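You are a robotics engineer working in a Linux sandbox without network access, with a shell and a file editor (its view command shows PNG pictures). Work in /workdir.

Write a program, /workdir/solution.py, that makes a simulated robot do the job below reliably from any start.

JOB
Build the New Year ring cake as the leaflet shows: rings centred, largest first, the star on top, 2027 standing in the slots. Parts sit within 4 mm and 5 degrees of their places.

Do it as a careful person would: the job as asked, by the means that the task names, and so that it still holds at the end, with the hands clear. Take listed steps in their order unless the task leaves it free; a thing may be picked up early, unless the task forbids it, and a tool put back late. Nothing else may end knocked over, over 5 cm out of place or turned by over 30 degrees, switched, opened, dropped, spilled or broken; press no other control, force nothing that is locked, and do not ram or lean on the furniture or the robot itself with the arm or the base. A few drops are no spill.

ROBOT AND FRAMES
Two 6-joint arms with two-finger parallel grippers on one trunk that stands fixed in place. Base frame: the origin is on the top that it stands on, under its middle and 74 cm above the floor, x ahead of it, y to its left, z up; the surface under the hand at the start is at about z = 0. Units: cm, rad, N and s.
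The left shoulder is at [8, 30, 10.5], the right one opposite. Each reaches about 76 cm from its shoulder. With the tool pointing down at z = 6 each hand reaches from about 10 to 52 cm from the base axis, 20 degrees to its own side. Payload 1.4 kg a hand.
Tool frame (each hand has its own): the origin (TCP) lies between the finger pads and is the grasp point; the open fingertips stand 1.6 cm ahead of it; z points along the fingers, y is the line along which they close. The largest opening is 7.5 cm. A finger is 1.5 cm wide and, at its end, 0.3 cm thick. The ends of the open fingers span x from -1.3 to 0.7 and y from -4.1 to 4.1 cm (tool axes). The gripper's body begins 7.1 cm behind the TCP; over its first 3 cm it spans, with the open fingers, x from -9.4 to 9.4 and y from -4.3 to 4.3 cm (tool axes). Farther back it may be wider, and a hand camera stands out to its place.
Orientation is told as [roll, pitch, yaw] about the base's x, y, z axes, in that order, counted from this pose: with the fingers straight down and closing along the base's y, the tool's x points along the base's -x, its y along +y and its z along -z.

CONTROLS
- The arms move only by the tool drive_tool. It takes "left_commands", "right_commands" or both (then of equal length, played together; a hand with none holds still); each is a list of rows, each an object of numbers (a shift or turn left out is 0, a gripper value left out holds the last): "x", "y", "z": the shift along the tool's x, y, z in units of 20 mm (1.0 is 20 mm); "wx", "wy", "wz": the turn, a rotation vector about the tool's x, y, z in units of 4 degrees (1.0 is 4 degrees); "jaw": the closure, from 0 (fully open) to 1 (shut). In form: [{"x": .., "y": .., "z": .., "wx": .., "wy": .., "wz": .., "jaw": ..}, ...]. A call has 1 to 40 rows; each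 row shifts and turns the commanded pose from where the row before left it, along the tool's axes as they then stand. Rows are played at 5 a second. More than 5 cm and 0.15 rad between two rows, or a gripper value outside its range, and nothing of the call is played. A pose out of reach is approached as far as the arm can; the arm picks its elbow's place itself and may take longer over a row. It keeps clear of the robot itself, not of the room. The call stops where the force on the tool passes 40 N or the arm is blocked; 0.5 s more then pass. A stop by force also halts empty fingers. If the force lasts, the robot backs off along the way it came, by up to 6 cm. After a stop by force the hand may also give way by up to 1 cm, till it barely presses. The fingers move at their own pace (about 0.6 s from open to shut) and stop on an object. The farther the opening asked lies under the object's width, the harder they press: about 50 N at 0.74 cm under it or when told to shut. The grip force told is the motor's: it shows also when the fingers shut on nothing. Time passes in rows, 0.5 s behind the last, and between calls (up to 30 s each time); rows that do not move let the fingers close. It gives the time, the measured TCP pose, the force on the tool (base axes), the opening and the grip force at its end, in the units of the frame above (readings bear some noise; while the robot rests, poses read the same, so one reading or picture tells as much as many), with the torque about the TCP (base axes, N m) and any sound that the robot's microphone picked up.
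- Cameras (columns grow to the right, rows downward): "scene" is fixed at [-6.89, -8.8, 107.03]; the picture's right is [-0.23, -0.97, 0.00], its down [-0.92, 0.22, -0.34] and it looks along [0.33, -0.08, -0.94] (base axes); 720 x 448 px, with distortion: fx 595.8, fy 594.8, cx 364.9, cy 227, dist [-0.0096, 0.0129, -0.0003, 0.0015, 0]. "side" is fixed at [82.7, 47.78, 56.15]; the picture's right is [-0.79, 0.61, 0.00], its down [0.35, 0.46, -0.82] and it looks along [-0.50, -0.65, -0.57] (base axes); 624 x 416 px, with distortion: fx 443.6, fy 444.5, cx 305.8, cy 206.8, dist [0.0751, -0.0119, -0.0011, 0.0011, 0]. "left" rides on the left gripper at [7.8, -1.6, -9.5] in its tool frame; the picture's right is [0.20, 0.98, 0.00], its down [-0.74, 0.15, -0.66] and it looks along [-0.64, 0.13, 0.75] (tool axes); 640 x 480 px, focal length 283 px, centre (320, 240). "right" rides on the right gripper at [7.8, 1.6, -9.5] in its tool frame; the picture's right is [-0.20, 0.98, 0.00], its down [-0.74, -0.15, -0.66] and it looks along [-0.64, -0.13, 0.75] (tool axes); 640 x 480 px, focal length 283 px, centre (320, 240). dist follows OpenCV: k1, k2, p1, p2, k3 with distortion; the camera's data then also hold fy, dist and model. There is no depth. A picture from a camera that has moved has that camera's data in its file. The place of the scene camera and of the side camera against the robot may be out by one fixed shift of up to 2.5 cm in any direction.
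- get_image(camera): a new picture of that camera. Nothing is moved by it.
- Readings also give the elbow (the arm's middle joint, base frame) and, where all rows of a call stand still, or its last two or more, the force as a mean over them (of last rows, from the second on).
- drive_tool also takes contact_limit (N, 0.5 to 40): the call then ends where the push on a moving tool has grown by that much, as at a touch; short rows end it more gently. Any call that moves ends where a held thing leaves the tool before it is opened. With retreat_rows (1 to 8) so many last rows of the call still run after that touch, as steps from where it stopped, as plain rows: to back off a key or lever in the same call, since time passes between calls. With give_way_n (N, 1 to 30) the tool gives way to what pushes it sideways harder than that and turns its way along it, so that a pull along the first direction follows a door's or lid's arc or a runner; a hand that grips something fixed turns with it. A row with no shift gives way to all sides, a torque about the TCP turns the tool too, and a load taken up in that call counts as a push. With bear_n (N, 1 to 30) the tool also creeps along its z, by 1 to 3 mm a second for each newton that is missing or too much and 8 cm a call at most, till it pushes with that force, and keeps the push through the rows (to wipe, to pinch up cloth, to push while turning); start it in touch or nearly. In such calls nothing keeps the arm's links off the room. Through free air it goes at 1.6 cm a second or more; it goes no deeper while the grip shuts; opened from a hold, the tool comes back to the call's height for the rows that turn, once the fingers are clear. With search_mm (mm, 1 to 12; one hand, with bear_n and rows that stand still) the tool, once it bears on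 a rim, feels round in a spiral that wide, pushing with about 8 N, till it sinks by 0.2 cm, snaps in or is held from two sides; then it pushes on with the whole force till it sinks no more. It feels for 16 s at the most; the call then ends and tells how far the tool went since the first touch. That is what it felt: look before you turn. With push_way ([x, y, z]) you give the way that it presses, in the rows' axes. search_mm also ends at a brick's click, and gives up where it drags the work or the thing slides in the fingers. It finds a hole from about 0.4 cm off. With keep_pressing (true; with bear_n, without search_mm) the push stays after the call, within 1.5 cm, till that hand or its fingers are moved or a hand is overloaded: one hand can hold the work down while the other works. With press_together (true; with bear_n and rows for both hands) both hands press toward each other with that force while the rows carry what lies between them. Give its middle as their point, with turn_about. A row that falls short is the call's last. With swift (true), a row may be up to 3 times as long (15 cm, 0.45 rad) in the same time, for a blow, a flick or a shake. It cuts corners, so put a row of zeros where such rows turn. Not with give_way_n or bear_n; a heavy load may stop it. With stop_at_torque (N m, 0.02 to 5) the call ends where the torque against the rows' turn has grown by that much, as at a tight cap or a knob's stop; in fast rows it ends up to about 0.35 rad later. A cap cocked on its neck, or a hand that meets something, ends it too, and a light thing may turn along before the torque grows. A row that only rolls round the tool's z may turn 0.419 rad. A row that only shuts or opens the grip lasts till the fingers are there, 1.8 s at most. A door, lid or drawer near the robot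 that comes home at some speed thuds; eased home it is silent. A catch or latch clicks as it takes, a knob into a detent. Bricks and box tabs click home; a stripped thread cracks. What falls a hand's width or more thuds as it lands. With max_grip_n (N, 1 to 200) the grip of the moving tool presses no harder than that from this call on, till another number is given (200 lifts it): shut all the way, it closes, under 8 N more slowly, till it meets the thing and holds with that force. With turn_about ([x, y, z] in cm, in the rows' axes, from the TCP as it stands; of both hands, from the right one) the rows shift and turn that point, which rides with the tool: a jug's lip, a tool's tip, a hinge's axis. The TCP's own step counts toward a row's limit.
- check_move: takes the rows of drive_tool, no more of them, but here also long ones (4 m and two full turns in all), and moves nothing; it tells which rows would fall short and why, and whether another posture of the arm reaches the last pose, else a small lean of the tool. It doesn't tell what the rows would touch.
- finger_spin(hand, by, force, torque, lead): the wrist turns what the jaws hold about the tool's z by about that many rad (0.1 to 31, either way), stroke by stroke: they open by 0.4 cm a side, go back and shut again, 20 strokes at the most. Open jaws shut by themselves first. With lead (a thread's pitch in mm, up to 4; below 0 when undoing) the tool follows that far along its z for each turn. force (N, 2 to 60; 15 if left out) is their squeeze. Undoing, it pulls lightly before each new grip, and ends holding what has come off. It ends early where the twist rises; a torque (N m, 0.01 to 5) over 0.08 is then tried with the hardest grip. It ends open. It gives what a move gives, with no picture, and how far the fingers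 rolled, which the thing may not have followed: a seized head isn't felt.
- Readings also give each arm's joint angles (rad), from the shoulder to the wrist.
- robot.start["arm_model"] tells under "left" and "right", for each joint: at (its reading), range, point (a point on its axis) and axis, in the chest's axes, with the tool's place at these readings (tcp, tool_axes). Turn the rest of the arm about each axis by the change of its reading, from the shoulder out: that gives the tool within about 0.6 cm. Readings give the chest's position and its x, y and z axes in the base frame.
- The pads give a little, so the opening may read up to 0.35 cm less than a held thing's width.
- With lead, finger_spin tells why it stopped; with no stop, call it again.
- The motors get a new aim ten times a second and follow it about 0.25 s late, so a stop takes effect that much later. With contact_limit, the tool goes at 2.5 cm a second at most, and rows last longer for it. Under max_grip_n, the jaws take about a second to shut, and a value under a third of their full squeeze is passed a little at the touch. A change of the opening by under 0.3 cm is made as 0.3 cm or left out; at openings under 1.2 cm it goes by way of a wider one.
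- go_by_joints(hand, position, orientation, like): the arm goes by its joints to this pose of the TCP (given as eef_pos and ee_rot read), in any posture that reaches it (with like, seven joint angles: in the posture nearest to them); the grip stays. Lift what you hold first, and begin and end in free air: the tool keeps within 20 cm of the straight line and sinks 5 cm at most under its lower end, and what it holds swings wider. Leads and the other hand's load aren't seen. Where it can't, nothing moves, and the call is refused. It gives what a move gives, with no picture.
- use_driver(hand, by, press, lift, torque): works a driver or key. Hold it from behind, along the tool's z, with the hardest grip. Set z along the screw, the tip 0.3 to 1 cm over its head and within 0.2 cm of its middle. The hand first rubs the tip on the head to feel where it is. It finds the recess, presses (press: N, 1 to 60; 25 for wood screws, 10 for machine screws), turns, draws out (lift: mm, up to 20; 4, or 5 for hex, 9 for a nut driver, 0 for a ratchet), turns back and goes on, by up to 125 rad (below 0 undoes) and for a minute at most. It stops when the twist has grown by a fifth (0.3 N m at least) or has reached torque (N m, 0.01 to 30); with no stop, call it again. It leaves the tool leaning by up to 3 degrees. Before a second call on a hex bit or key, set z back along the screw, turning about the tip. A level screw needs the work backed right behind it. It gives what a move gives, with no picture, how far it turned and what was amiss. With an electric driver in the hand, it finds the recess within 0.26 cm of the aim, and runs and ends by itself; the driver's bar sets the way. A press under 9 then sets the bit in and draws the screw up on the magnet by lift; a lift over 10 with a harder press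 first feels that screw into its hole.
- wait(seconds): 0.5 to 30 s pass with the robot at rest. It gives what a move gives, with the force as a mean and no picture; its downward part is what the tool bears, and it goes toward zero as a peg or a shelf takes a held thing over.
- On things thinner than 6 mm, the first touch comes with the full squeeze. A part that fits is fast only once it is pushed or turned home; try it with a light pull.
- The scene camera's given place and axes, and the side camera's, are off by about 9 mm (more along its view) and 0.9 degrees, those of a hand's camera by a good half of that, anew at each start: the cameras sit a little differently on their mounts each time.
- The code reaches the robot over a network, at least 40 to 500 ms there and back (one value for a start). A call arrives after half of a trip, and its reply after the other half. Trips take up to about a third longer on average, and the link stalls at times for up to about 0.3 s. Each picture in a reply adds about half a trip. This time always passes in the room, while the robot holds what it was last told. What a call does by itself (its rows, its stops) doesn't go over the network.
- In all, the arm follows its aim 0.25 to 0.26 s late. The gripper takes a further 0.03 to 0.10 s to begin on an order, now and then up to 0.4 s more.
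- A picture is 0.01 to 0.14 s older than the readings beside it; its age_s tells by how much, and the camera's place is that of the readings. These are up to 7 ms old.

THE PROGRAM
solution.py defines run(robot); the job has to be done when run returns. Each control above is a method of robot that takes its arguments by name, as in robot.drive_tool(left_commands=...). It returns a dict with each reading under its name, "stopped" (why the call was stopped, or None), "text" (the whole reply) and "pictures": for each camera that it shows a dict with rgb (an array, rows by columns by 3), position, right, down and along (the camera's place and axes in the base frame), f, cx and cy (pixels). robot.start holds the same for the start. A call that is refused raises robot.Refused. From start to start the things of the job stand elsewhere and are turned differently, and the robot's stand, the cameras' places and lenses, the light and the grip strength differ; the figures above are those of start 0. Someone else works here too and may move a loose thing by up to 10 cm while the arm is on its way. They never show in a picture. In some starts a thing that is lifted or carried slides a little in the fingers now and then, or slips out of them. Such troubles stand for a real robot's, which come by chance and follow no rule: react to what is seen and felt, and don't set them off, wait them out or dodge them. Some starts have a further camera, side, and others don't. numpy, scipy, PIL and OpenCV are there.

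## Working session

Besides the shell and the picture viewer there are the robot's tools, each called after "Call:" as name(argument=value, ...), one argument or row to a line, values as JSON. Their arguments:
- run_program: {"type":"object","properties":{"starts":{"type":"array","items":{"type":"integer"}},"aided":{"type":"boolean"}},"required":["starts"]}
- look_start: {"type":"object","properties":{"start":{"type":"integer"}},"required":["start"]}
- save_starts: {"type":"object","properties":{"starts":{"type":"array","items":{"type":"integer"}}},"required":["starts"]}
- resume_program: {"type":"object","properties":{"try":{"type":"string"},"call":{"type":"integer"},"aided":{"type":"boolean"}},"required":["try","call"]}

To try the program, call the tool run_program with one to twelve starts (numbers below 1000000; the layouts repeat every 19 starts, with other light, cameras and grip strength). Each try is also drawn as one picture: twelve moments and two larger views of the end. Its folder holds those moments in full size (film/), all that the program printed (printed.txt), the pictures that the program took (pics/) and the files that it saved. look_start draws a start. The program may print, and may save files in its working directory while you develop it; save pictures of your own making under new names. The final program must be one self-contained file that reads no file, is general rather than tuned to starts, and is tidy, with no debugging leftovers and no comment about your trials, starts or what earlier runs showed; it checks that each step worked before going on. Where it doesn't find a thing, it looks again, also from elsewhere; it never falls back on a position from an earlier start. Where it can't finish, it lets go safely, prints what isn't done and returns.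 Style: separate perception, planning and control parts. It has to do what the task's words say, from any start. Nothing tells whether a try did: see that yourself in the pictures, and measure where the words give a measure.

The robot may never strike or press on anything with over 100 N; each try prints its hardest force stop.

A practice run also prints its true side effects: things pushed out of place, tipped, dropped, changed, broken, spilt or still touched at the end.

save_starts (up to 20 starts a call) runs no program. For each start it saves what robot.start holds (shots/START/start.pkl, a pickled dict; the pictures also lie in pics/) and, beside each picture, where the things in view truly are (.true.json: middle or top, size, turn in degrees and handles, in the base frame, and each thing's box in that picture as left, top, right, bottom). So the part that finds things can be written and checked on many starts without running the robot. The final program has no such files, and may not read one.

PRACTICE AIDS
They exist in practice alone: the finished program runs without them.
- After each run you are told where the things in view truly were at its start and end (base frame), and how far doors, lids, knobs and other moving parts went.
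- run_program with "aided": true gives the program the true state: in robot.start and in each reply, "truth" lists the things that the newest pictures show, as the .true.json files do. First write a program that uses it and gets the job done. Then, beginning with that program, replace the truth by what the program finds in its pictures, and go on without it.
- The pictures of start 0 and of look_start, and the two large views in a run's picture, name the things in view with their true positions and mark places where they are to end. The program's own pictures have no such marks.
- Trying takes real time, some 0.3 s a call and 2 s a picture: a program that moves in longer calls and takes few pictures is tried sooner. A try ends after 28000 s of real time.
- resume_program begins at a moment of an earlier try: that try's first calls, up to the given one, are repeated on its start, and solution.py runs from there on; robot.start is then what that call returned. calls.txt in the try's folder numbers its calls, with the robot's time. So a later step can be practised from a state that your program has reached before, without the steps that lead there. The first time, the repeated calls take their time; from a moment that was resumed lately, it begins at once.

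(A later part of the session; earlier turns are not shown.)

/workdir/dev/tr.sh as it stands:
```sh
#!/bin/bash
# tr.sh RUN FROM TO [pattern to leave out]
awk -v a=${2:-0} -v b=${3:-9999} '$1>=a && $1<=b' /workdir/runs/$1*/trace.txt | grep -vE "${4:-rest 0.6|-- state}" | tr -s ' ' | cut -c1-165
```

```bash
cd /workdir; cat src/48_parts_seen.py src/44_ring.py; cat dev/h.py
```

```text
# ======================================================================================
# Perception: parts at rest and in the hand
# ======================================================================================


@cache
def model_of(part, in_holder=False):
    if isinstance(part, Ring):
        return RingModel(part)
    if isinstance(part, Star):
        return SolidModel(star_pieces(), PEG_LENGTH * in_holder)
    return SolidModel(figure_pieces(part.digit), 0.75 * in_holder)


def hide_part(view, part, pose, border=2):
    if isinstance(part, Ring):
        pieces = [turned((part.radius, 0.0), (part.radius, RING_HEIGHT))]
    else:
        pieces = model_of(part).pieces
    for corners in pieces:
        view.hide(apply(pose, corners), border)


def measure_resting(view, part, guess, doubt, tilt=0.02):
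    """The fit of a part that stands within doubt (cm) and tilt of the guess."""
    model = model_of(part, tilt_of(guess) < 0.5)
    if not isinstance(part, Ring):
        foot = shift(*origin(guess))
        spread = np.array([doubt, doubt, 0.06 + 4 * tilt, tilt, tilt, 0.03 + doubt / 10])
        return model.seek(view, lambda values: foot @ from_step(values) @ inverse(foot) @ guess,
                          spread)
    spread = np.array([doubt, doubt, 0.15 + 5 * tilt, tilt, tilt, 1.0])
    fit = model.seek(view, lambda values: guess @ from_step(values * (1, 1, 1, 1, 1, 0))
                     @ turn("z", values[..., 5]), spread)
    fit.pose = fit.pose @ turn("z", -fit.values[5])
    return fit


def measure_heading(view, rings, usual):
    """Which way the rings on one tray face. Each one's icing tells that up to a wave."""
    yaws = usual + span(np.pi / 2, 0.005)
    votes = 0.3 * np.cos(4 * (yaws - usual))
    for ring in rings:
        fit = measure_resting(view, ring, ring.pose, 1.0)
        votes += fit.sound * np.cos(ring.waves * (yaws - yaw_of(ring.pose) - fit.values[5]))
    return yaws[votes.argmax()]


def measure_stacked(view, ring, guess, doubt):
    """The fit of a ring that lies level in the stack, within doubt (cm) of the guess."""
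    start = guess @ shift(z=-0.1)
    fit = model_of(ring).seek(view, lambda values: start @ upright(*np.moveaxis(values, -1, 0)),
                              np.array([doubt, doubt, 0.04, 1.0]))
    fit.pose = guess @ shift(*fit.values[:2])
    return fit


def measure_in_views(views, part, doubt):
    """The mean pose of a part on the board, from the views that show it well; or None."""
    if isinstance(part, Ring) and tilt_of(part.pose) < 0.06:
        fits = [measure_stacked(view, part, part.pose, doubt) for view in views]
    else:
        fits = [measure_resting(view, part, part.pose, doubt) for view in views]
        leaning = [measure_resting(view, part, part.pose, doubt, 0.15) for view in views]
        merits = [evidence(views, part, fit.pose).sum() if fit.sound else -np.inf
                  for fit in fits + leaning]
        if max(merits[len(fits):]) > 1.2 * max(0, *merits[:len(fits)]) + 10:
            return straightened((fits + leaning)[np.argmax(merits)].pose)
    fits = [fit for fit in fits if fit.sound]
    if not fits:
        return None
    best = best_of(fits).pose
    agreeing = [origin(fit.pose) for fit in fits if length(origin(fit.pose) - origin(best)) < 0.5]
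    return straightened(shift(*np.mean(agreeing, 0) - origin(best)) @ best)


def board_error(view, board, stack, hiding):
    """What takes the board to where the view has it, or None. hiding lists parts and poses."""
    view = view.moved()
    for part, pose in hiding:
        hide_part(view, part, pose)
    fit = measure_board(view, board, len(stack), 0.15, 0.005)
    return fit.pose @ inverse(board) if fit.share > 0.7 and fit.count > 25 else None


def fixed_view(picture, correction=np.eye(4)):
    pose = shift(*picture["position"])
    pose[:3, :3] = Rotation.from_matrix(
        np.transpose([picture[axis] for axis in ("right", "down", "along")])).as_matrix()
    return View(picture, correction @ pose)


def unlike(part, poses, scores, count):
    """The best few poses that differ well from each other."""
    chosen = []
    for pose in poses[np.argsort(-scores)]:
        if all(part.distance(pose, other) > 1.0 for other in chosen):
            chosen.append(pose)
        if len(chosen) == count:
            break
    return chosen


def likely_poses(view, part, spots):
    """The poses, of the part's stances at these spots, that stand out most in one view."""
    model, poses, scores = model_of(part), [], []
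    spots = spots[view.shows(view.pixels(spots + part.centre))]
    if not len(spots):
        return []
    for stance in part.stances if part.pose is not None else part.level_stances:
        outline = model.outline(apply(inverse(stance), view.eye - spots.mean(0)))
        tried = shift(*spots.T) @ stance
        poses.append(tried[np.argsort(-model.score(view, outline.thinned(32), tried, True))[:40]])
        scores.append(model.score(view, outline.thinned(150), poses[-1], True))
    return unlike(part, np.concatenate(poses), np.concatenate(scores), 20)


def spot_ring(view, ring, spots):
    """For each spot, on what share of its round a level ring of this size stands out there."""
    def standing_out(places, count):
        inner, crest, outer = (
            view.nearest(view.dough, view.pixels(places[:, None] + ring.centre + circle(count) * radius))
            for radius in (ring.radius - 2.1, ring.middle - 0.1, ring.radius + 0.6))
        return np.clip((crest - np.maximum(inner, outer)) / 0.4, 0, 1).mean(1)

    scores = standing_out(spots, 10)
    best = np.argsort(-scores)[:300]
    return np.bincount(best, standing_out(spots[best], 60), len(spots))


def spot_solids(view, spots):
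    """For each spot, how much it stands out from all about it as pale or as chocolate."""
    def standing_out(image, height):
        places = spots + height * UP
        pixels = view.pixels(places)
        about = view.nearest(image, view.pixels(places[:, None] + 2.7 * circle(16)))
        middle = view.nearest(blurred(image, 1.2), pixels)
        return (middle - about.mean(1) - 1.5 * about.std(1)) * view.shows(pixels)

    return np.maximum(standing_out(view.blue, 4.0), standing_out(view.cocoa, 1.0))


def evidence(views, part, pose):
    """In each view, by how many points the outline is borne out more than it is not."""
    model, spread = model_of(part, tilt_of(pose) < 0.2), [0.2] * 3 + [0.02] * 3
    fits = [fit_outline(view, model, around(pose), spread, (5, 3, 2)) for view in views]
    return np.array([fit.count * (1 - 0.5 / max(fit.share, 0.1)) for fit in fits])


def candidates(views, part, spots):
    """Poses that stand out in one of the last two views, moved to where all views agree."""
    def refined(lead):
        def place(values):
            return lead @ shift(*part.centre) @ from_step(values) @ shift(*-part.centre)

        return place(search(views, model, place, np.repeat([0.25, 0.12], 3))[0])

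    model, poses, scores = model_of(part), [], []
    for view in views[-2:]:
        for lead in likely_poses(view, part, spots):
            ray = unit(apply(lead, part.centre) - view.eye)
            poses.append(shift(*np.outer(np.roll(span(2.4, 0.15), 17), ray).T) @ lead)
            scores.append(joint_score(views, model, poses[-1], roughly=True))
    leads = unlike(part, np.concatenate(poses), np.concatenate(scores), 5) if poses else []
    return [refined(lead) for lead in leads]


def recognise(views, parts, spots):
    """The parts and poses near the spots that two views at least bear out, the surest first."""
    found = []
    for part in parts:
        for pose in candidates(views, part, spots):
            support = np.sort(evidence(views, part, pose))
            if support[-2] > 20 and support.sum() > 40:
                found.append((support.sum(), part, pose))
    return [entry[1:] for entry in sorted(found, key=lambda entry: -entry[0])]


def straightened(pose):
    """The pose without a tilt that is too slight to be told from the errors of measuring."""
    return levelled(pose, pose[2, 3]) if tilt_of(pose) < 0.06 else pose


class Held:
    """Follows a part in the fingers from picture to picture.

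    Its values are a step from the planned pinch, a soft part's squash, the direction of
    that, and the turn of a ring's icing. Drift and slip tell by how much they may change,
    and wrench by what factor the search widens when the part is not found within that.
    One picture hardly shows how far off a slim part is, so for that the first and the third
    of these count across and along the camera's ray.
    """

    RING = np.array([[0.05, 0.05, 0.1, 0.04, 0.015, 0.03, 0.02, 0.05, 0.02],
                     [0.45, 0.08, 0.3, 0.06, 0.1, 0.05, 0.05, 0.1, 1.0]])
    BY_EDGES = np.array([[0.08, 0.04, 0.025, 0.015, 0.02, 0.02, 1e-4, 1e-4, 1e-4],
                         [0.45, 0.05, 0.06, 0.06, 0.08, 0.05, 1e-4, 1e-4, 1e-4]])
    BY_FACES = np.array([[0.08, 0.06, 0.025, 0.015, 0.01, 0.008, 1e-4, 1e-4, 1e-4],
                         [0.45, 0.06, 0.06, 0.015, 0.02, 0.008, 1e-4, 1e-4, 1e-4]])
    WRENCH = np.array([1.3, 1.2, 1.5, 3.0, 2.0, 2.0, 1.5, 1.0, 1.0])
    ALONG_PADS = np.array([1, 0, 1, 0, 1, 0, 1, 1, 1])

    def __init__(self, part, grip, planned, reached):
        self.part = part
        self.pinch = grip.pinch
        self.planned = inverse(planned) @ grip.pinch
        step = to_step(inverse(self.planned) @ inverse(reached) @ grip.pinch)
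        self.values = np.r_[step, part.squash, 0.0, 0.0] * self.ALONG_PADS
        self.axes = np.eye(len(self.values))
        self.seen = False
        self.soft, self.flat = isinstance(part, Ring), grip.flat
        self.drift, self.slip = (self.RING if self.soft else
                                 self.BY_FACES if self.flat else self.BY_EDGES)

    @property
    def squash(self):
        return self.values[6]

    @property
    def grasp(self):
        """The tool's pose on the part as that will lie when it is let go."""
        return self.pinch @ inverse(self.planned @ from_step(self.values[:6]))

    @property
    def flat_grasp(self):
        """The same, for a part that a level surface has turned back out of its sag."""
        return self.pinch @ inverse(self.planned @ upright(*self.values[[0, 1, 2, 5]]))

    def shape(self, values):
        squash = np.tile(np.eye(4), values.shape[:-1] + (1, 1))
        squash[..., 1, 1] = values[..., 6]
        squash = turn("z", values[..., 7]) @ squash @ turn("z", -values[..., 7])
        return (self.planned @ from_step(values[..., :6]) @ squash @ inverse(self.pinch)
                @ turn("z", values[..., 8]))

    def slid(self, view, model, place):
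        """Fits that start from slides along the pads: the best one for each height or pitch."""
        outline = outline_in(view, model, place(0 * self.values))
        second, values = (2, span(0.5, 0.25)) if self.soft else (4, span(0.16, 0.08))
        for value in () if len(outline.points) < 9 else (0.0,) if self.flat else values:
            slides = np.zeros((25, len(self.values)))
            slides[:, 0], slides[:, second] = np.linspace(-1.2, 1.2, 25), value
            lead = slides[model.score(view, outline, place(slides)).argmax()]
            fit = fit_outline(view, model, lambda change: place(lead + change),
                              np.minimum(2 * self.drift, self.slip), (4, 3, 2, 2))
            fit.values = fit.values + lead
            yield fit

    def update(self, view, tool, may_jump=True):
        """Measures the part anew; returns the share of its outline that the view bears out."""
        def place(change):
            return tool @ self.shape(self.values + change @ self.axes)

        if self.flat:
            self.values = self.values * self.ALONG_PADS
        if not self.soft:
            ray = view.eye - apply(tool @ self.shape(self.values), self.part.centre)
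            x, _, z = ray @ (tool @ self.planned)[:3, :3]
            self.axes[:3, :3] = turn("y", -np.arctan2(x, z))[:3, :3]
        model = model_of(self.part)
        fit = fit_outline(view, model, place, self.drift, (5, 3, 2))
        if may_jump:
            jumped = best_of([model.seek(view, place, self.slip), *self.slid(view, model, place)])
            gain = 1.03 if self.soft else 1.1
            fit = jumped if jumped.support > gain * fit.support + 3 or not self.seen else fit
        if fit.share < 0.6:
            wrenched = model.seek(view, place, self.WRENCH * self.slip)
            if wrenched.share > 0.65 and wrenched.support > 1.3 * fit.support:
                fit = wrenched
        if fit.share > 0.5:
            self.values, self.seen = self.values + fit.values @ self.axes, True
        return fit.share

    def sink(self, tool, depth):
        """Takes the part to be so much lower than was thought, along the camera's ray."""
        rise = ((tool @ self.planned)[:3, :3] @ self.axes[2, :3])[2]
        self.values = self.values - self.axes[2] * depth / max(rise, 0.5)

# ======================================================================================
# Perception: rings
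# ======================================================================================

SILHOUETTE, ICING = 0, 1


def likeness(hues, hue):
    """1 for the given hue, falling to 0 for others."""
    return np.exp(-0.5 * (((hues - hue) / (0.11, 0.2)) ** 2).sum(-1))


class RingModel:
    """The inner and outer silhouette of a ring, and the wave of icing round its outside."""

    roughness = 0.6
    SECTION = np.array([(-0.15, 0.0), (-0.01, 0.2), (0.0, 0.8), (-0.45, 1.4),
                        (-1.18, 1.4), (-1.52, 0.82), (-1.5, 0.22), (-1.32, 0.0)])
    WAVE = np.array([(0.01, 0.28), (0.06, 0.47), (0.01, 0.83), (-0.2, 1.21), (-0.33, 1.35)])

    def __init__(self, ring):
        self.radius = ring.radius
        self.middle = ring.middle
        self.waves = ring.waves
        self.radial = circle(int(30 + 9 * ring.radius))
        self.crest = self.radial * ring.middle + RING_HEIGHT * UP

    def silhouette(self, eye):
        section = self.SECTION + (self.radius, 0)
        radius, height = section.T
        bearing = np.arctan2(radius - (self.radial @ eye)[:, None], eye[2] - height)
        pieces = []
        for sign in (1, -1):
            touched = section[(sign * bearing).argmax(1)]
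            points = self.radial * touched[:, :1] + UP * touched[:, 1:]
            along = unit(np.roll(points, -1, 0) - np.roll(points, 1, 0))
            slope = sign * (sign * bearing).max(1)[:, None]
            inward = -sign * (self.radial * np.cos(slope) + UP * np.sin(slope))
            pieces.append(Outline(points, along, inward, SILHOUETTE))
        return Outline.join(pieces)

    def icing(self, eye):
        radial = circle(8 * self.waves)
        offset, height = np.tile(self.WAVE[[2, 3, 4, 3, 2, 1, 0, 1]].T, self.waves)
        corners = radial * (self.radius + offset)[:, None] + np.outer(height, UP)
        points = (corners + np.roll(corners, -1, 0)) / 2
        along = unit(np.roll(corners, -1, 0) - corners)
        outward = unit(points - radial * self.middle - 0.6 * UP)
        wave = Outline(points, along, np.cross(along, outward), ICING)
        return wave[(outward * unit(eye - points)).sum(1) > 0.25]

    def outline(self, eye):
        outline = Outline.join([self.silhouette(eye), self.icing(eye)])
        rays = outline.points + np.multiply.outer(np.arange(0.8, 2 * self.radius, 0.4),
                                                  unit(eye - outline.points))
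        from_core = np.hypot(length(rays[..., :2]) - self.middle, rays[..., 2] - RING_HEIGHT / 2)
        return outline[from_core.min(0) > 0.64]

    def edges(self, view, pose, outline, pixels, normals, reach):
        crest = view.pixels(apply(pose, self.crest))
        hues = view.nearest(view.hue, crest)[view.shows(crest)]
        hues = np.vstack([hues[likeness(hues, DOUGH_HUE) > 0.2], DOUGH_HUE])
        dough = np.sqrt(likeness(scan(view, view.hue, pixels, normals, reach, 1),
                                 np.median(hues, 0)))
        levels = scan(view, view.levels, pixels, normals, reach, 1)
        offsets, rise = find_peaks(0.5 * (dough[:, 4:] - dough[:, :-4])
                                   + length(levels[:, 4:] - levels[:, :-4]))
        blue = scan(view, view.blue, pixels, normals, reach, 3)
        lines, height = find_peaks(blue[:, 6:-6] - np.maximum(blue[:, :-12], blue[:, 12:]))
        icing = outline.kind == ICING
        return np.where(icing, lines, offsets), np.where(icing, height > 0.12, rise > 0.15)

    def score(self, view, outline, poses, roughly=False):
        pixels = view.pixels(apply(poses, outline.points[outline.kind == ICING]))
        icing = mean_shown(view, pixels, view.nearest(view.icing, pixels))
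        rim = outline[outline.kind == SILHOUETTE]
        if roughly:
            pixels = view.pixels(apply(poses, rim.points + 0.35 * rim.inward))
            dough = mean_shown(view, pixels, np.minimum(view.nearest(view.dough, pixels), 0.7))
            return edge_match(view, rim, poses, roughly) + 0.5 * dough + 0.2 * icing
        return (0.7 * contrast(view, view.dough, rim, poses, 0.3) + 0.4 * icing
                + contrast(view, view.levels[..., 0], rim, poses, 0.25, (0.0, 0.8)))

    def seek(self, view, place, spread):
        """Fits the ring where it is expected and where a search finds it, and takes the
        best fit. The last value turns its icing."""
        def fit(values):
            scores = self.score(view, outline_in(view, self, place(values)), place(values + turns))
            return fit_outline(view, self, place, np.r_[spread[:-1], 10.0], (8, 5, 3, 2),
                               values + turns[scores.argmax()])

        turns = np.outer(np.arange(16) * np.pi / 8 / self.waves, np.eye(len(spread))[-1])
        found = search([view], self, place, np.r_[spread[:-1], np.pi / self.waves], 3)
        return best_of(map(fit, [0 * spread, *found]))


# ---- dev harness: logging
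import pickle, builtins, traceback, time as _time
np.set_printoptions(precision=2, suppress=True, linewidth=190)
_f = open('trace.txt', 'w')
TIME_ALLOWED = 2000.0
LOG = []; LAST = {}; TRUTH = {}; CUR = {}
def tr(*a): builtins.print('%4.0f' % LAST.get('time', 0), *a, file=_f, flush=True)
def print(*a): tr('!!', *a); builtins.print(*a)
def _key(t):
    return t['name'] + ('%.1f' % max(t['size']) if 'ring' in t['name'] else '')
def _merge(tt):
    twos = [t for t in tt if 'two' in t['name']]
    new = {_key(t): t for t in tt if 'two' not in t['name']}
    if 'two0' not in TRUTH:
        new.update({'two%d' % i: t for i, t in enumerate(twos)})
    else:
        ks = [k for k in ('two0', 'two1') if k in TRUTH]
        best = min(itertools.permutations(('two0', 'two1'), len(twos)), key=lambda p: sum(length(np.subtract(TRUTH[k]['centre'], t['centre'])) if k in TRUTH else 5 for k, t in zip(p, twos)))
        new.update(dict(zip(best, twos)))
    for k, t in new.items():
        if k in TRUTH and k != CUR.get('key') and (length(np.subtract(TRUTH[k]['centre'], t['centre'])) > .25 or abs(TRUTH[k]['tilt'] - t['tilt']) > 4):
            tr('   ** MOVED', k, TRUTH[k]['centre'], TRUTH[k]['yaw'], '->', t['centre'], t['yaw'], 'tilt', t['tilt'])
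        TRUTH[k] = t
def key_of(p):
    if isinstance(p, Ring): return 'almond ring%.1f' % (2 * p.radius)
    if isinstance(p, Star): return 'chocolate star topper'
    if p.digit != '2': return 'chocolate figure ' + {'0': 'zero', '7': 'seven'}[p.digit]
    at = CUR.get('at') if CUR.get('part') is p else None
    at = p.pose if at is None else at
    return min(('two0', 'two1'), key=lambda k: length(TRUTH[k]['centre'] - apply(at, p.centre)) if k in TRUTH and at is not None else 99)
def _pair(table): CUR['at'] = None
def true_board():
    B = TRUTH['slate cake board']; return upright(*B['centre'][:2], 0, np.radians(B['yaw'] + 90))
def true_of(p):
    return TRUTH.get(key_of(p)) if TRUTH else None
def err(p, pose):
    t = true_of(p)
    CUR['at'] = pose if CUR.get('part') is p else CUR.get('at'); t = true_of(p)
    if isinstance(p, Figure) and p.digit == '2' and TRUTH: t = min((TRUTH[k] for k in ('two0', 'two1') if k in TRUTH), key=lambda t: length(t['centre'] - apply(pose, p.centre)))
    if not t: return ''
    c = apply(CUR['table'].board @ inverse(true_board()), t['centre'])
    mid = {Ring: .7, Star: 3.45, Figure: 2.9}[type(p)]
    return 'err %s T%d/%d' % (apply(pose, mid * UP) - c, np.degrees(tilt_of(pose)), t['tilt'])
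def off(p):
    t = true_of(p)
    if not t: return ''
    g = p.goal(true_board()); return 'OFF %s z%.1f T%d Y%d' % ((t['centre'] - origin(g))[:2], t['foot_top_z'][0] - g[2, 3], t['tilt'], t['yaw'] - TRUTH['slate cake board']['yaw'])
_note = Arm.note
def note(self, reply):
    _note(self, reply); LAST.update(reply)
    if reply.get('truth'): _merge(reply['truth'])
Arm.note = note
_picture = Arm.picture
def picture(self):
    reply = self.robot.get_image(camera=self.side); pic = reply['pictures'][self.side]
    if reply.get('truth'): _merge(reply['truth'])
    p = CUR.get('part'); table = CUR['table']
    LOG.append(dict(tag=CUR.get('tag'), side=self.side, pic=dict(pic, rgb=cv2.imencode('.png', pic['rgb'], [cv2.IMWRITE_PNG_COMPRESSION, 1])[1]), q=self.readings, cam=self.calibration.camera(self.readings), tool=self.tool, opening=self.opening, truth=dict(TRUTH), time=LAST['time'],
                    part=table.parts.index(p) if p else None, poses=[q.pose for q in table.parts], board=table.board))
    return pic
Arm.picture = picture
def wrap_method(cls, name, after=None, before=None):
    f = getattr(cls, name)
    def g(self, *a, **k):
        old = CUR.get('tag'); CUR['tag'] = name
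        if before: before(self, *a, **k)
        try: r = f(self, *a, **k)
        finally: CUR['tag'] = old
        if after: after(self, r, *a, **k)
        return r
    setattr(cls, name, g)
_measure_resting = measure_resting
def measure_resting(view, part, guess, doubt, tilt=0.02):
    f = _measure_resting(view, part, guess, doubt, tilt)
    if CUR.get('tag') in ('examine', 'inspect'): CUR.setdefault('fits', []).append('%s %.2f/%d' % (part.name[-4:], f.share, f.count)); return f
    tr('    #%d rest %.1f  %.2f/%d' % (len(LOG) - 1, doubt, f.share, f.count), 'step', origin(f.pose) - origin(guess), err(part, f.pose), off(part) if CUR.get('done') else '')
    return f
measure_resting_dev = measure_resting
_update = Held.update
def update(self, view, tool, may_jump=True):
    before = self.values.copy(); s = _update(self, view, tool, may_jump); a = CUR['arm']
    LOG[-1].update(held=before, after=self.values.copy(), planned=self.planned, pinch=self.pinch)
    tr('    #%d held %.2f' % (len(LOG) - 1, s), '%.2f/%.0f' % (a.opening, LAST[a.side + '_grip_force']), self.values[:7], err(self.part, tool @ self.shape(self.values)), off(self.part) if length(origin(tool)[:2] - origin(CUR['h'].goal)[:2]) < 10 else '')
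    return s
Held.update = update
def _start(self):
    CUR['at'] = None; CUR.update(part=self.part, key=key_of(self.part) if TRUTH else None, arm=self.arm, h=self, done=False); g = self.plan.grasp
    tr(self.part.name, self.arm.side, 'cost %.1f width %.1f pitch %.1f' % (self.plan.cost, self.grip.width, np.arctan2(g[2, 0], -g[2, 2])), origin(self.part.pose), '->', origin(self.goal))
wrap_method(Handling, 'run', before=_start)
wrap_method(Handling, 'let_go', before=lambda self: CUR.update(done=True))
wrap_method(Handling, 'track')
wrap_method(Arm, 'lower', after=lambda self, r, tool, *a: tr('    lowered to %.2f' % (self.tool[2, 3] - tool[2, 3]), np.array(LAST[self.side + '_ft_force'])))
for _c in (Handling, StarHandling): wrap_method(_c, 'find_seat', after=lambda self, r, v, s: tr('        seat', r if r is None else origin(r) - origin(s), CUR.pop('b', '')))
wrap_method(Handling, 'sight', after=lambda self, r, d: tr('        judged', origin(self.part.pose) - origin(self.part.goal(self.table.board)), CUR.pop('b', '')) if CUR['done'] else 0)
_measure_board = measure_board
def measure_board(*a):
    f = _measure_board(*a); CUR['b'] = 'board %.2f/%d' % (f.share, f.count); return f
wrap_method(Arm, 'calibrate', after=lambda self, r, t: tr('calibrated', self.side, len(self.calibration.sightings), self.calibration.values[:2], np.degrees(self.calibration.values[2:8])))
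_evidence = evidence
def evidence(v, p, pose):
    r = _evidence(v, p, pose); CUR.setdefault('ev', []).extend(['%s:%s' % (p.name.replace(' cm ring', '').split()[-1], '/'.join('%d' % x for x in r))] * int(r.max() > 15)); return r
_recognise = recognise
def recognise(*a):
    r = _recognise(*a); fits = CUR.pop('fits', [])
    CUR['lost'] = [p for p in CUR['table'].parts if p.lost]; tr('    #%d recognise' % (len(LOG) - 1), *CUR.pop('ev', []))
    return r
wrap_method(Scout, 'examine', after=lambda *a: [tr('      found', p.name, origin(p.pose), 'Y%d' % np.degrees(yaw_of(p.pose)), err(p, p.pose)) for p in CUR['lost'] if not p.lost])
wrap_method(Scout, 'look_at', before=lambda self, t, b, *a: tr('look_at', t, len(b)))
_measure_heading = measure_heading
def measure_heading(v, rings, u):
    CUR['tag'] = 'examine'; y = _measure_heading(v, rings, u); CUR['tag'] = None; tr('heading %.1f' % np.degrees(y), (true_of(rings[0]) or {}).get('yaw'), *CUR.pop('fits', [])); return y
_fixed_view = fixed_view
def fixed_view(pic, c):
    v = _fixed_view(pic, c); LOG.append(dict(tag='scene', pic=dict(pic, rgb=cv2.imencode('.png', pic['rgb'])[1]), truth=dict(TRUTH), cam=v.pose)); return v
_init = Builder.__init__
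def init(self, robot): _init(self, robot); CUR['table'] = self.table; CUR['builder'] = self
Builder.__init__ = init
def _inspected(self, r):
    tr('   inspected #%d' % (len(LOG) - 1), *['%s:%s' % (p.name.replace(' cm ring', '').split()[-1], 'LOST' if p.lost else '%.2f' % p.offset(self.table.board)[0] + ('/' + err(p, p.pose)[4:] if TRUTH and 0 else '')) for p in self.table.parts if p.pose is not None and self.table.over_board(p.pose)])
wrap_method(Scout, 'inspect', after=_inspected, before=lambda self: CUR.update(key=None))
_measure_stacked = measure_stacked
def measure_stacked(view, ring, guess, doubt):
    f = _measure_stacked(view, ring, guess, doubt)
    if CUR.get('tag') != 'inspect': tr('        stacked', ring.name[4:8], '%.2f/%d' % (f.share, f.count), f.values[:2], err(ring, f.pose))
    return f
def _tip(self):
    tr('        tip %.2f' % (fingertip_height(self.arm.tool, self.arm.opening) - self.goal[2, 3]), 'hover %.2f' % self.hover)
wrap_method(RingHandling, 'align', after=lambda self, r, s: _tip(self))
class Proxy:
    def __init__(self, robot): self.__dict__.update(_r=robot, start=robot.start, Refused=robot.Refused, count=0)
    def __getattr__(self, name):
        def call(**k):
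            self.count += 1
            return getattr(self._r, name)(**k)
        return call
STATES = []; RESUME = None; RESUMES = []; FULL = None; DROP = {}
PART_KEYS = ('pose', 'home', 'lost', 'slot', 'moves', 'nudges', 'failed_picks')
def _checkpoint(self):
    t = self.table
    STATES.append(copy.deepcopy(dict(call=self.robot.count, time=LAST['time'], model=self.robot.start['arm_model'], cams=list(self.scout.corrections), corrections=self.scout.corrections,
        parts=[{k: v for k, v in vars(p).items() if k in PART_KEYS} for p in t.parts], table={k: getattr(t, k) for k in ('board', 'ground', 'trays', 'in_doubt')}, figures=[t.parts.index(f) for f in self.figures],
        arms=[dict({k: getattr(a, k) for k in ('aim', 'friction', 'handicap')}, cal=vars(a.calibration)) for a in self.arms], truth=TRUTH)))
    tr('-- state %d call %d' % (len(STATES) - 1, self.robot.count))
wrap_method(Builder, 'step', before=_checkpoint)
def _restore(self):
    s = RESUME; t = self.table
    for p, d in zip(t.parts, s['parts']): vars(p).update(d)
    vars(t).update(s['table']); self.figures = [t.parts[i] for i in s['figures']]; self.scout.corrections = s['corrections']; TRUTH.update(s['truth'])
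    for a, d in zip(self.arms, s['arms']): vars(a.calibration).update(d.pop('cal')); vars(a).update(d)
_run = run
def run(robot):
    global RESUME
    robot = Proxy(robot)
    if robot.start['time'] > 1: RESUME = min(RESUMES, key=lambda s: abs(s['time'] - robot.start['time']))
    DROP.update(eval(((RESUME['drop'] if RESUME else FULL) or '{}')))
    DROP.setdefault('seed', int(abs(sum(robot.start['left_eef_pos'])) * 1000))
    if RESUME:
        robot.count = RESUME['call']; robot.start = dict(robot.wait(seconds=.5), arm_model=RESUME['model'], pictures=dict.fromkeys(RESUME['cams']))
        Arm.wake = lambda self: None; Scout.survey = lambda self: _restore(CUR['builder'])
    _merge(robot.start.get('truth', [])); t0 = _time.process_time()
    try: _run(robot)
    except Exception: tr(traceback.format_exc()); builtins.print(traceback.format_exc()[-300:])
    finally:
        CUR['key'] = None; b = CUR['builder']
        if TRUTH:
            b.arms[0].note(robot.wait(seconds=.5))
            _pair(b.table)
            for p in b.table.parts: tr('END', p.name, off(p))
        tr('cpu %.0f' % (_time.process_time() - t0))
        pickle.dump(STATES, open('states.pkl', 'wb'))
        pickle.dump(dict(log=LOG, cal={a.side: (a.calibration.seen_mount, a.calibration.values) for a in b.arms}), open('log.pkl', 'wb'))
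```

```bash
cd /workdir; dev/tr.sh 049_start222 225 720 'rest 0.6|-- state|seat|lowered|stacked|tip ' | cut -c1-150 | head -150
```

```text
 226 #32 held 0.89 1.38/2 [ 0.5 -0.05 -0.1 -0.15 -0.26 -0.01 0.93] err [0.03 0.32 0.68] T75/75 
 233 #33 held 0.85 1.39/3 [ 0.78 0.02 -0.19 -0.39 -0.31 -0.03 0.94] err [0.32 0.21 0.34] T78/78 OFF [-2.2 -2.4] z-3.7 T78 Y263
 243 !! Trouble: the right arm was stopped: stopped in row 15 (right hand): the held thing left the tool; the commanded pose is now the measured one
 243 look_at [ 41.4 -20.42 0.4 ] 0
 246 look_at [ 41.4 -20.42 0.4 ] 1
 252 #35 recognise 16.0:84/74 16.0:1/36 16.0:83/72 16.0:85/75 16.0:84/78
 252 found the 16.0 cm ring [ 42.19 -19.93 1.01] Y81 err [ 0.04 -0.05 -0.19] T0/0
 252 look_at [ 41.45 -20.18 1.2 ] 0
 262 look_at [ 41.45 -20.18 1.2 ] 1
 268 inspected #37 16.0:0.75
 268 the 16.0 cm ring right cost 1.3 width 1.5 pitch -0.1 [ 42.14 -19.91 1.01] -> [ 41.45 -20.18 1.2 ]
 275 #38 rest 1.5 0.89/166 step [ 0.08 -0.09 0.08] err [ 0.07 -0.13 -0.11] T0/0 
 278 #39 rest 0.4 0.92/147 step [-0.01 0.17 -0.06] err [ 0.07 0.02 -0.02] T0/0 
 290 #40 held 0.82 1.22/3 [-0.02 -0.02 0.26 -0.01 -0.01 0.01 0.92] err [ 0.49 -0.35 -0.18] T0/0 OFF [0.8 0.2] z0.0 T0 Y-65
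 290 #41 held 0.85 1.22/3 [-0.02 -0.02 0.26 -0.01 -0.01 0.01 0.91] err [ 0.5 -0.35 -0.19] T0/0 OFF [0.8 0.2] z0.0 T0 Y-65
 297 #42 held 0.68 1.22/2 [-0.02 -0.03 0.19 -0.02 -0.01 0.01 0.92] err [ 0.48 -0.34 -0.03] T1/1 OFF [-0.1 0. ] z-0.1 T1 Y-65
 299 #43 held 0.92 1.23/3 [ 0.02 -0.01 0.18 -0.05 -0.01 0.02 0.9 ] err [ 0.55 -0.42 -0.1 ] T2/3 OFF [0. 0.] z-0.2 T3 Y-65
 305 #44 rest 0.5 0.90/162 step [ 0.11 -0.06 -0.17] err [ 0.08 -0.14 -0.1 ] T0/0 OFF [0. 0.] z0.0 T0 Y-65
 305 judged [0.03 0.01 0. ] board 1.00/89
 305 the 14.8 cm ring right cost 3.8 width 1.5 pitch -0.5 [ 48.05 -59.71 0.4 ] -> [ 41.45 -20.18 2.6 ]
 310 #45 rest 1.5 0.91/175 step [-0.06 -0.48 0.12] err [-0.11 -0.36 0.12] T0/0 
 315 #46 rest 0.4 0.93/147 step [ 0.07 0.17 -0.1 ] err [-0.04 -0.19 0.02] T0/0 
 324 #47 held 0.88 1.36/2 [ 0.04 0.03 -0.27 -0.01 -0.01 -0.01 0.91] err [-0.28 -0.64 -0.08] T0/1 
 333 #48 held 0.86 1.26/5 [-0.45 0.08 -0.43 -0.15 0.27 0.01 0.9 ] err [-0.16 -0.31 0.78] T75/74 
 340 #49 held 0.73 1.22/4 [-0.61 0.04 -0.4 -0.19 0.28 0.01 0.87] err [ 0.15 -0.39 0.6 ] T68/67 OFF [-3.2 4.4] z-2.6 T67 Y84
 347 ** MOVED almond ring16.0 [44.0, -21.0, 1.9] -155.0 -> [43.7, -20.3, 1.9] -154.0 tilt 0
 347 #50 held 0.86 1.22/2 [-0.88 0.06 -0.63 0.01 0.03 0.05 0.88] err [ 0.23 -0.75 -0.24] T1/2 OFF [-1.3 1.2] z-0.4 T2 Y61
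 350 ** MOVED almond ring16.0 [43.6, -20.3, 1.9] -154.0 -> [44.1, -20.5, 1.9] -154.0 tilt 0
 352 ** MOVED almond ring16.0 [44.1, -20.5, 1.9] -154.0 -> [44.3, -20.7, 1.9] -154.0 tilt 0
 357 !! Trouble: the right arm was stopped: stopped in row 2 (right hand): the held thing left the tool; the commanded pose is now the measured one
 357 look_at [ 41.45 -20.18 1.2 ] 0
 360 look_at [ 41.45 -20.18 1.2 ] 1
 365 look_at [ 41.45 -20.18 1.2 ] 2
 374 look_at [ 41.45 -20.18 1.2 ] 3
 382 inspected #54 16.0:LOST 14.8:LOST
 382 look_at [ 41.47 -20.17 1.2 ] 0
 386 look_at [ 41.47 -20.17 1.2 ] 1
 392 #56 recognise 14.8:25/71/54/60 14.8:71/68/56/61 14.8:39/70/56/60 14.8:15/-27/4/-34 14.8:71/71/57/60
 392 found the 14.8 cm ring [ 41.46 -20.31 2.38] Y-104 err [ 0.02 -0.03 -0.22] T0/0
 392 look_at [ 41.47 -20.17 1.2 ] 2
 407 #57 recognise 16.0:5/0/17/-16 16.0:-22/21/-5/4
 428 look_at [40.4 2.8 0.4] 0
 437 look_at [40.4 2.8 0.4] 1
 442 #60 recognise
 442 look_at [40.4 2.8 0.4] 2
 455 #61 recognise
 472 look_at [ 45.6 -20.4 0.4] 0
 480 look_at [ 45.6 -20.4 0.4] 1
 486 #64 recognise 16.0:18/0/11/-12
 486 look_at [ 45.6 -20.4 0.4] 2
 506 #65 recognise 16.0:0/10/-1/23 16.0:0/15/-16/0
 524 look_at [ 43.6 -20.4 0.4] 0
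 528 look_at [ 43.6 -20.4 0.4] 1
 534 #68 recognise 16.0:13/37/16/6
 534 look_at [ 43.6 -20.4 0.4] 2
 554 #69 recognise 16.0:17/16/16/21 16.0:-1/20/7/4
 583 look_at [46. 15.2 0.4] 0
 602 look_at [46. 15.2 0.4] 1
 610 #72 recognise
 610 look_at [46. 15.2 0.4] 2
 625 #73 recognise
 625 !! Trouble: the 16.0 cm ring is nowhere to be seen
 625 look_at [ 41.45 -20.18 1.2 ] 0
 637 look_at [ 41.45 -20.18 1.2 ] 1
 643 inspected #75 16.0:LOST 14.8:0.10
 643 look_at [ 41.47 -20.17 1.2 ] 0
 649 look_at [ 41.47 -20.17 1.2 ] 1
 655 #77 recognise 16.0:2/15/6/18 16.0:0/17/-8/13 16.0:0/4/18/0
 655 look_at [ 41.47 -20.17 1.2 ] 2
 675 #78 recognise 16.0:37/22/38/24 16.0:2/21/1/0 16.0:1/23/1/2 16.0:0/17/-3/-33 16.0:4/16/-2/12
 675 found the 16.0 cm ring [ 41.72 -20. 1.5 ] Y-1 err [-0.03 -0.12 0.3 ] T0/0
 675 look_at [ 41.45 -20.18 2.6 ] 0
 693 look_at [ 41.45 -20.18 2.6 ] 1
 698 look_at [ 41.45 -20.18 2.6 ] 2
 708 inspected #81 16.0:0.45 14.8:0.09
 708 the 14.8 cm ring right cost 15.7 width 1.5 pitch -0.5 [ 41.44 -20.27 2.38] -> [ 48.06 -60.03 0.42]
 714 #82 rest 1.5 0.84/152 step [ 0.02 -0.12 0.03] err [ 0.01 -0.11 -0.19] T0/0 
```

```bash
cd /workdir; dev/tr.sh 049_start222 708 1300 'rest |-- state|seat|lowered|stacked|tip |look_at|recognise' | cut -c1-150 | head -120
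```

```text
 708 inspected #81 16.0:0.45 14.8:0.09
 708 the 14.8 cm ring right cost 15.7 width 1.5 pitch -0.5 [ 41.44 -20.27 2.38] -> [ 48.06 -60.03 0.42]
 734 #84 held 0.78 1.25/2 [-0.18 0.01 -0.21 -0. 0. -0.01 0.9 ] err [ 0.13 -0.54 -0.19] T0/0 
 742 #85 held 0.86 1.23/2 [-0.38 -0.03 -0.31 -0.15 0.06 -0.02 0.89] err [-0.01 -0.27 0.65] T74/75 
 749 #86 held 0.86 1.23/2 [-0.34 -0.04 -0.47 -0.3 0.06 -0.02 0.91] err [-0.35 -0.59 0.69] T73/73 OFF [ 8.4 -37.3] z-5.7 T73 Y35
 761 !! Trouble: the right arm was stopped: stopped in row 23 (right hand): the held thing left the tool; the commanded pose is now the measured one
 771 inspected #88 16.0:0.41
 783 found the 14.8 cm ring [ 48.02 -60.07 0.55] Y-12 err [-0.08 -0.15 0.15] T0/0
 783 the 16.0 cm ring right cost 1.2 width 1.5 pitch -0.2 [ 41.64 -19.82 1.5 ] -> [ 41.45 -20.18 1.2 ]
 814 #93 held 0.84 1.36/3 [-0.12 -0.08 0.14 0. 0.01 0.03 0.9 ] err [ 0.35 0.65 -0.1 ] T0/0 OFF [0.3 0.1] z0.0 T0 Y-63
 814 #94 held 0.86 1.36/3 [-0.12 -0.09 0.12 0.01 0.01 0.04 0.9 ] err [ 0.39 0.69 -0.1 ] T0/0 OFF [0.3 0.1] z0.0 T0 Y-63
 822 #95 held 0.90 1.36/3 [-0.22 -0.09 0.06 -0.03 0.01 0.01 0.89] err [ 0.53 0.5 -0.01] T1/3 OFF [-0.1 0.2] z-0.1 T3 Y-65
 828 judged [-0.09 0.23 0. ] board 0.99/129
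 828 the 14.8 cm ring right cost 3.9 width 1.5 pitch -0.6 [ 48.02 -60.07 0.55] -> [ 41.45 -20.18 2.6 ]
 853 #99 held 0.85 1.26/4 [ 0.2 -0.02 0.06 -0.02 -0.01 -0.04 0.93] err [-0.17 -0.59 0.04] T1/0 
 861 #100 held 0.95 1.23/2 [ 0.26 -0.03 0. -0.01 -0.06 -0.04 0.91] err [-0.15 -0.3 0.71] T65/65 
 868 #101 held 0.91 1.23/3 [ 0.25 -0.03 0.02 -0. -0.06 -0.04 0.9 ] err [ 0.18 -0.21 0.54] T65/66 OFF [-4.2 4. ] z-1.4 T66 Y80
 875 #102 held 0.67 1.23/2 [ 0.37 -0.03 -0.05 -0.03 -0.03 -0.03 0.9 ] err [ 0.38 -0.53 -0.18] T1/2 OFF [-1.2 1.1] z-0.1 T2 Y58
 882 #103 held 0.67 1.23/2 [ 0.37 -0.01 -0.08 -0.03 0. -0.02 0.9 ] err [ 0.38 -0.47 -0.09] T1/2 OFF [-0.1 -0.1] z-0.3 T2 Y58
 887 #104 held 0.71 1.25/2 [ 0.36 0. -0.09 -0.04 -0. -0.02 0.89] err [ 0.4 -0.47 -0.15] T2/3 OFF [-0.1 -0.1] z-0.4 T3 Y58
 891 #105 held 0.73 1.25/3 [ 0.37 -0.01 -0.1 -0.06 -0. -0.02 0.89] err [ 0.35 -0.39 -0.11] T3/4 OFF [0.1 0. ] z-0.5 T4 Y57
 896 judged [ 0.08 -0.06 0. ] board 0.98/58
 907 inspected #108 16.0:0.34 14.8:0.10
 907 the 13.6 cm ring right cost 2.7 width 1.5 pitch -0.4 [42.1 2.94 0.4 ] -> [ 41.45 -20.18 4. ]
 934 #111 held 0.76 1.41/3 [ 0.02 0.02 -0.26 0.01 -0.01 -0. 0.92] err [ 0.54 -0.17 -0.08] T0/1 
 943 #112 held 0.77 1.20/5 [-0.54 0.04 -0.31 -0.18 0.38 0. 0.88] err [ 0.32 -0.02 0.81] T77/77 
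 948 #113 held 0.79 1.20/4 [-0.55 0.05 -0.3 -0.18 0.38 0.01 0.87] err [ 0.54 -0.25 0.61] T65/64 OFF [-5.1 2.4] z-2.2 T64 Y-17
 955 #114 held 0.33 1.18/4 [-0.55 0.05 -0.3 -0.18 0.38 0.01 0.87] err [ 0.6 -0.47 -0.8 ] T24/1 OFF [-1.6 0.8] z-0.1 T1 Y0
 960 #115 held 0.79 1.18/3 [-0.63 0.07 -0.61 0. 0. 0.03 0.86] err [ 0.6 -0.72 -0.08] T0/0 OFF [-0.1 -0.1] z0.0 T0 Y-1
 962 #116 held 0.78 1.18/4 [-0.63 0.08 -0.65 -0.01 0. 0.04 0.87] err [ 0.43 -0.45 -0.19] T0/0 OFF [ 0.2 -0.2] z0.1 T0 Y-2
 971 !! Trouble: the right arm was stopped: stopped in row 2 (right hand): the held thing left the tool; the commanded pose is now the measured one
 997 inspected #120 16.0:0.32 14.8:0.15 13.6:LOST
1008 found the 13.6 cm ring [ 41.56 -20.26 3.7 ] Y55 err [ 0.02 0.02 -0.3 ] T0/0
1029 inspected #124 16.0:0.33 14.8:0.14 13.6:0.20
1029 the 12.4 cm ring right cost 1.3 width 1.5 pitch -0.2 [ 36.5 -45.54 0.4 ] -> [ 41.45 -20.18 5.4 ]
1049 #127 held 0.91 1.47/2 [ 0.06 0.02 0.23 -0.02 0. -0.01 0.94] err [-0.13 -0.38 -0.1 ] T0/0 
1057 #128 held 0.91 1.39/2 [ 0.12 0. 0.12 0. -0.03 0. 0.9 ] err [ 0.03 -0.28 0.4 ] T59/59 
1062 #129 held 0.76 1.39/2 [ 0.11 0. 0.15 0. -0.02 0. 0.9 ] err [ 0.1 -0.3 0.39] T60/60 OFF [-3.1 3.2] z-1.1 T60 Y7
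1069 #130 held 0.81 1.39/3 [ 0.11 0.02 0.11 -0.05 -0.01 0.01 0.9 ] err [ 0.32 -0.52 -0.19] T2/2 OFF [-1. 1.] z-0.1 T2 Y24
1073 #131 held 0.83 1.39/3 [ 0.1 0.04 0.11 -0.07 0. 0.02 0.89] err [ 0.33 -0.55 -0.12] T3/4 OFF [0. 0.] z-0.4 T4 Y23
1079 judged [ 0.06 -0.07 0. ] board 1.00/82
1079 the 11.2 cm ring right cost 1.3 width 1.5 pitch -0.2 [ 28.97 -59.36 0.4 ] -> [ 41.45 -20.18 6.8 ]
1100 #135 held 0.92 1.44/3 [ 0.11 -0. 0.15 -0.01 -0. 0. 0.92] err [-0.37 -0.37 -0.03] T0/0 
1107 #136 held 0.88 1.42/2 [ 0.1 0. 0.14 0.02 -0.04 -0.01 0.92] err [-0.3 -0.21 0.42] T50/50 
1114 #137 held 0.80 1.42/2 [ 0.1 0.01 0.16 0.03 -0.03 -0. 0.91] err [ 0.02 -0.28 0.23] T51/52 OFF [-1.6 2.9] z-0.1 T52 Y62
1121 #138 held 0.77 1.42/2 [ 0.06 0.02 0.13 -0.04 -0.02 -0. 0.91] err [ 0.13 -0.53 -0.14] T2/3 OFF [-0.5 1. ] z0.2 T3 Y52
1128 #139 held 0.87 1.42/2 [ 0.06 0.02 0.1 -0.06 0.01 0.01 0.91] err [ 0.1 -0.37 -0.18] T3/3 OFF [ 0. -0.1] z-0.2 T3 Y52
1134 judged [ 0.04 -0.14 0. ] board 1.00/83
1134 the 10.0 cm ring right cost 5.1 width 1.5 pitch -0.7 [44.72 17.64 0.4 ] -> [ 41.45 -20.18 8.2 ]
1152 #143 held 0.86 1.38/3 [-0.15 -0.02 0.03 -0.02 0.01 0.02 0.92] err [0.14 0.37 0.07] T1/1 
1161 #144 held 0.90 1.36/3 [-0.12 -0.04 -0.06 0.12 0.03 0.01 0.92] err [-0.08 0.28 0.14] T28/28 OFF [ 1.5 32.3] z-6.2 T28 Y13
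1167 #145 held 0.90 1.36/3 [-0.09 -0.03 -0.07 0.08 0.02 -0. 0.92] err [-0.25 0.55 0.08] T4/5 OFF [ 0.3 32.5] z-8.0 T5 Y17
1174 #146 held 0.90 1.36/3 [-0.06 -0.04 -0.09 -0.01 0.02 0.01 0.91] err [-0.28 0.42 0.1 ] T1/1 OFF [ 0.2 32.9] z-7.7 T1 Y19
1180 !! Trouble: the right arm cannot reach
1180 the 10.0 cm ring right cost 3.2 width 1.5 pitch -0.6 [41.91 12.97 0.4 ] -> [ 41.45 -20.18 8.2 ]
1193 #149 held 0.74 1.42/2 [ 0.15 -0.01 0.07 0.01 -0.01 0. 0.91] err [ 0.47 -0.06 0.11] T0/0 
1199 #150 held 0.88 1.42/2 [ 0.2 0.01 0.06 0.09 -0.03 0.01 0.92] err [0.36 0.04 0.46] T32/32 
1205 #151 held 0.80 1.42/2 [ 0.17 0.01 0.07 0.09 -0.03 0.01 0.92] err [ 0.18 -0.46 0.1 ] T36/37 OFF [-1.3 1.8] z-0.2 T37 Y-20
1211 #152 held 0.81 1.42/2 [ 0.04 0.02 0. -0.04 0. 0.02 0.92] err [ 0.14 -0.4 -0.19] T2/1 OFF [-0.6 0.8] z0.0 T1 Y-14
1218 #153 held 0.68 1.34/4 [ 0.03 0.02 -0.15 -0.05 0.01 0.04 0.91] err [ 0.13 -0.37 -0.11] T2/2 OFF [ 0.1 -0.1] z0.0 T2 Y-12
1222 #154 held 0.81 1.34/2 [ 0.04 0.03 -0.21 -0.02 -0. 0.05 0.9 ] err [ 0.15 -0.37 -0.28] T1/0 OFF [0.1 0. ] z0.1 T0 Y-13
1228 judged [0.03 0. 0. ] board 1.00/38
1228 the 8.8 cm ring right cost 0.6 width 1.5 pitch -0.2 [25.53 13.9 0.4 ] -> [ 41.45 -20.18 9.6 ]
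1252 #158 held 0.90 1.38/4 [-0.06 -0.07 0.01 -0.01 0.01 0.01 0.88] err [-0.29 0.27 0.16] T0/0 
1255 #159 held 0.87 1.38/4 [-0.08 -0.07 -0.02 -0.01 0.02 0.02 0.89] err [-0.27 0.24 0.08] T1/0 
1261 #160 held 0.88 1.38/3 [ 0.04 -0.12 0.14 -0.01 0. 0. 0.87] err [-0.39 0.35 -0.08] T1/1 OFF [0. 0.] z2.0 T1 Y-31
1264 #161 held 0.93 1.38/3 [ 0.03 -0.11 0.12 -0.01 0. 0.01 0.87] err [-0.35 0.31 -0.11] T0/0 OFF [0. 0.1] z0.5 T0 Y-31
1268 #162 held 0.92 1.38/4 [ 0.03 -0.11 0.11 -0.01 0. 0.01 0.87] err [-0.41 0.32 -0.15] T0/1 OFF [0.2 0. ] z0.3 T1 Y-31
1273 #163 held 0.86 1.38/4 [ 0.04 -0.11 0.12 -0.01 0. 0. 0.87] err [-0.47 0.43 -0.06] T0/1 OFF [0.2 0. ] z0.4 T1 Y-31
1275 #164 held 0.88 1.38/5 [ 0.04 -0.12 0.12 -0.01 0. 0. 0.87] err [-0.41 0.44 -0.11] T0/0 OFF [0. 0.] z0.5 T0 Y-31
1281 judged [0.02 0.03 0. ] board 0.92/87
1281 the 7.6 cm ring right cost 1.7 width 1.5 pitch -0.4 [ 48.05 -59.71 0.4 ] -> [ 41.45 -20.18 11. ]
```

```bash
cd /workdir; grep -n "7.6 cm ring right\|7.6 cm ring left" runs/049_start219*/trace.txt | head; dev/tr.sh 049_start219 690 1100 'rest |-- state|seat|lowered|tip |look_at' | cut -c1-170 | head -70
```

```text
196: 587 the 7.6 cm ring right cost 0.7 width 1.5 pitch -0.2 [ 48.87 -62.     0.4 ] -> [ 40.98 -24.93  11.  ]
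207: 625 the 7.6 cm ring right cost 0.4 width 1.5 pitch -0.2 [ 44.47 -63.77   0.4 ] -> [ 40.98 -24.93  11.  ]
223: 654 the 7.6 cm ring right cost 0.3 width 1.5 pitch -0.2 [ 41.   -24.58  11.  ] -> [ 40.98 -24.93  11.  ]
 701 inspected #124 16.0:0.20 14.8:0.10 13.6:0.22 12.4:0.08 11.2:0.05 10.0:LOST 8.8:LOST 7.6:LOST
 718 #126 recognise 7.6:52/24/3/27 7.6:44/-11/0/12 7.6:52/-6/5/-6 7.6:11/25/0/25 7.6:51/-1/12/-13
 718 found the 7.6 cm ring [ 41.28 -25.59 10.67] Y5 err [ 0.18 0.26 -0.33] T0/0
 744 #127 recognise
 777 #130 recognise
 793 #131 recognise
 823 #134 recognise
 836 #135 recognise
 856 #138 recognise 8.8:0/-7/-6/15
 874 #139 recognise
 920 #142 recognise
 935 #143 recognise 10.0:-46/6/16/-40
 935 !! Trouble: the 10.0 cm ring is nowhere to be seen
 968 inspected #147 16.0:0.21 14.8:0.11 13.6:0.25 12.4:0.08 11.2:0.05 10.0:LOST 8.8:LOST 7.6:1.07
 980 #149 recognise
 994 #150 recognise 8.8:0/8/2/33 8.8:6/8/7/32
1027 #153 recognise
1044 #154 recognise
1072 #157 recognise
1086 #158 recognise
```

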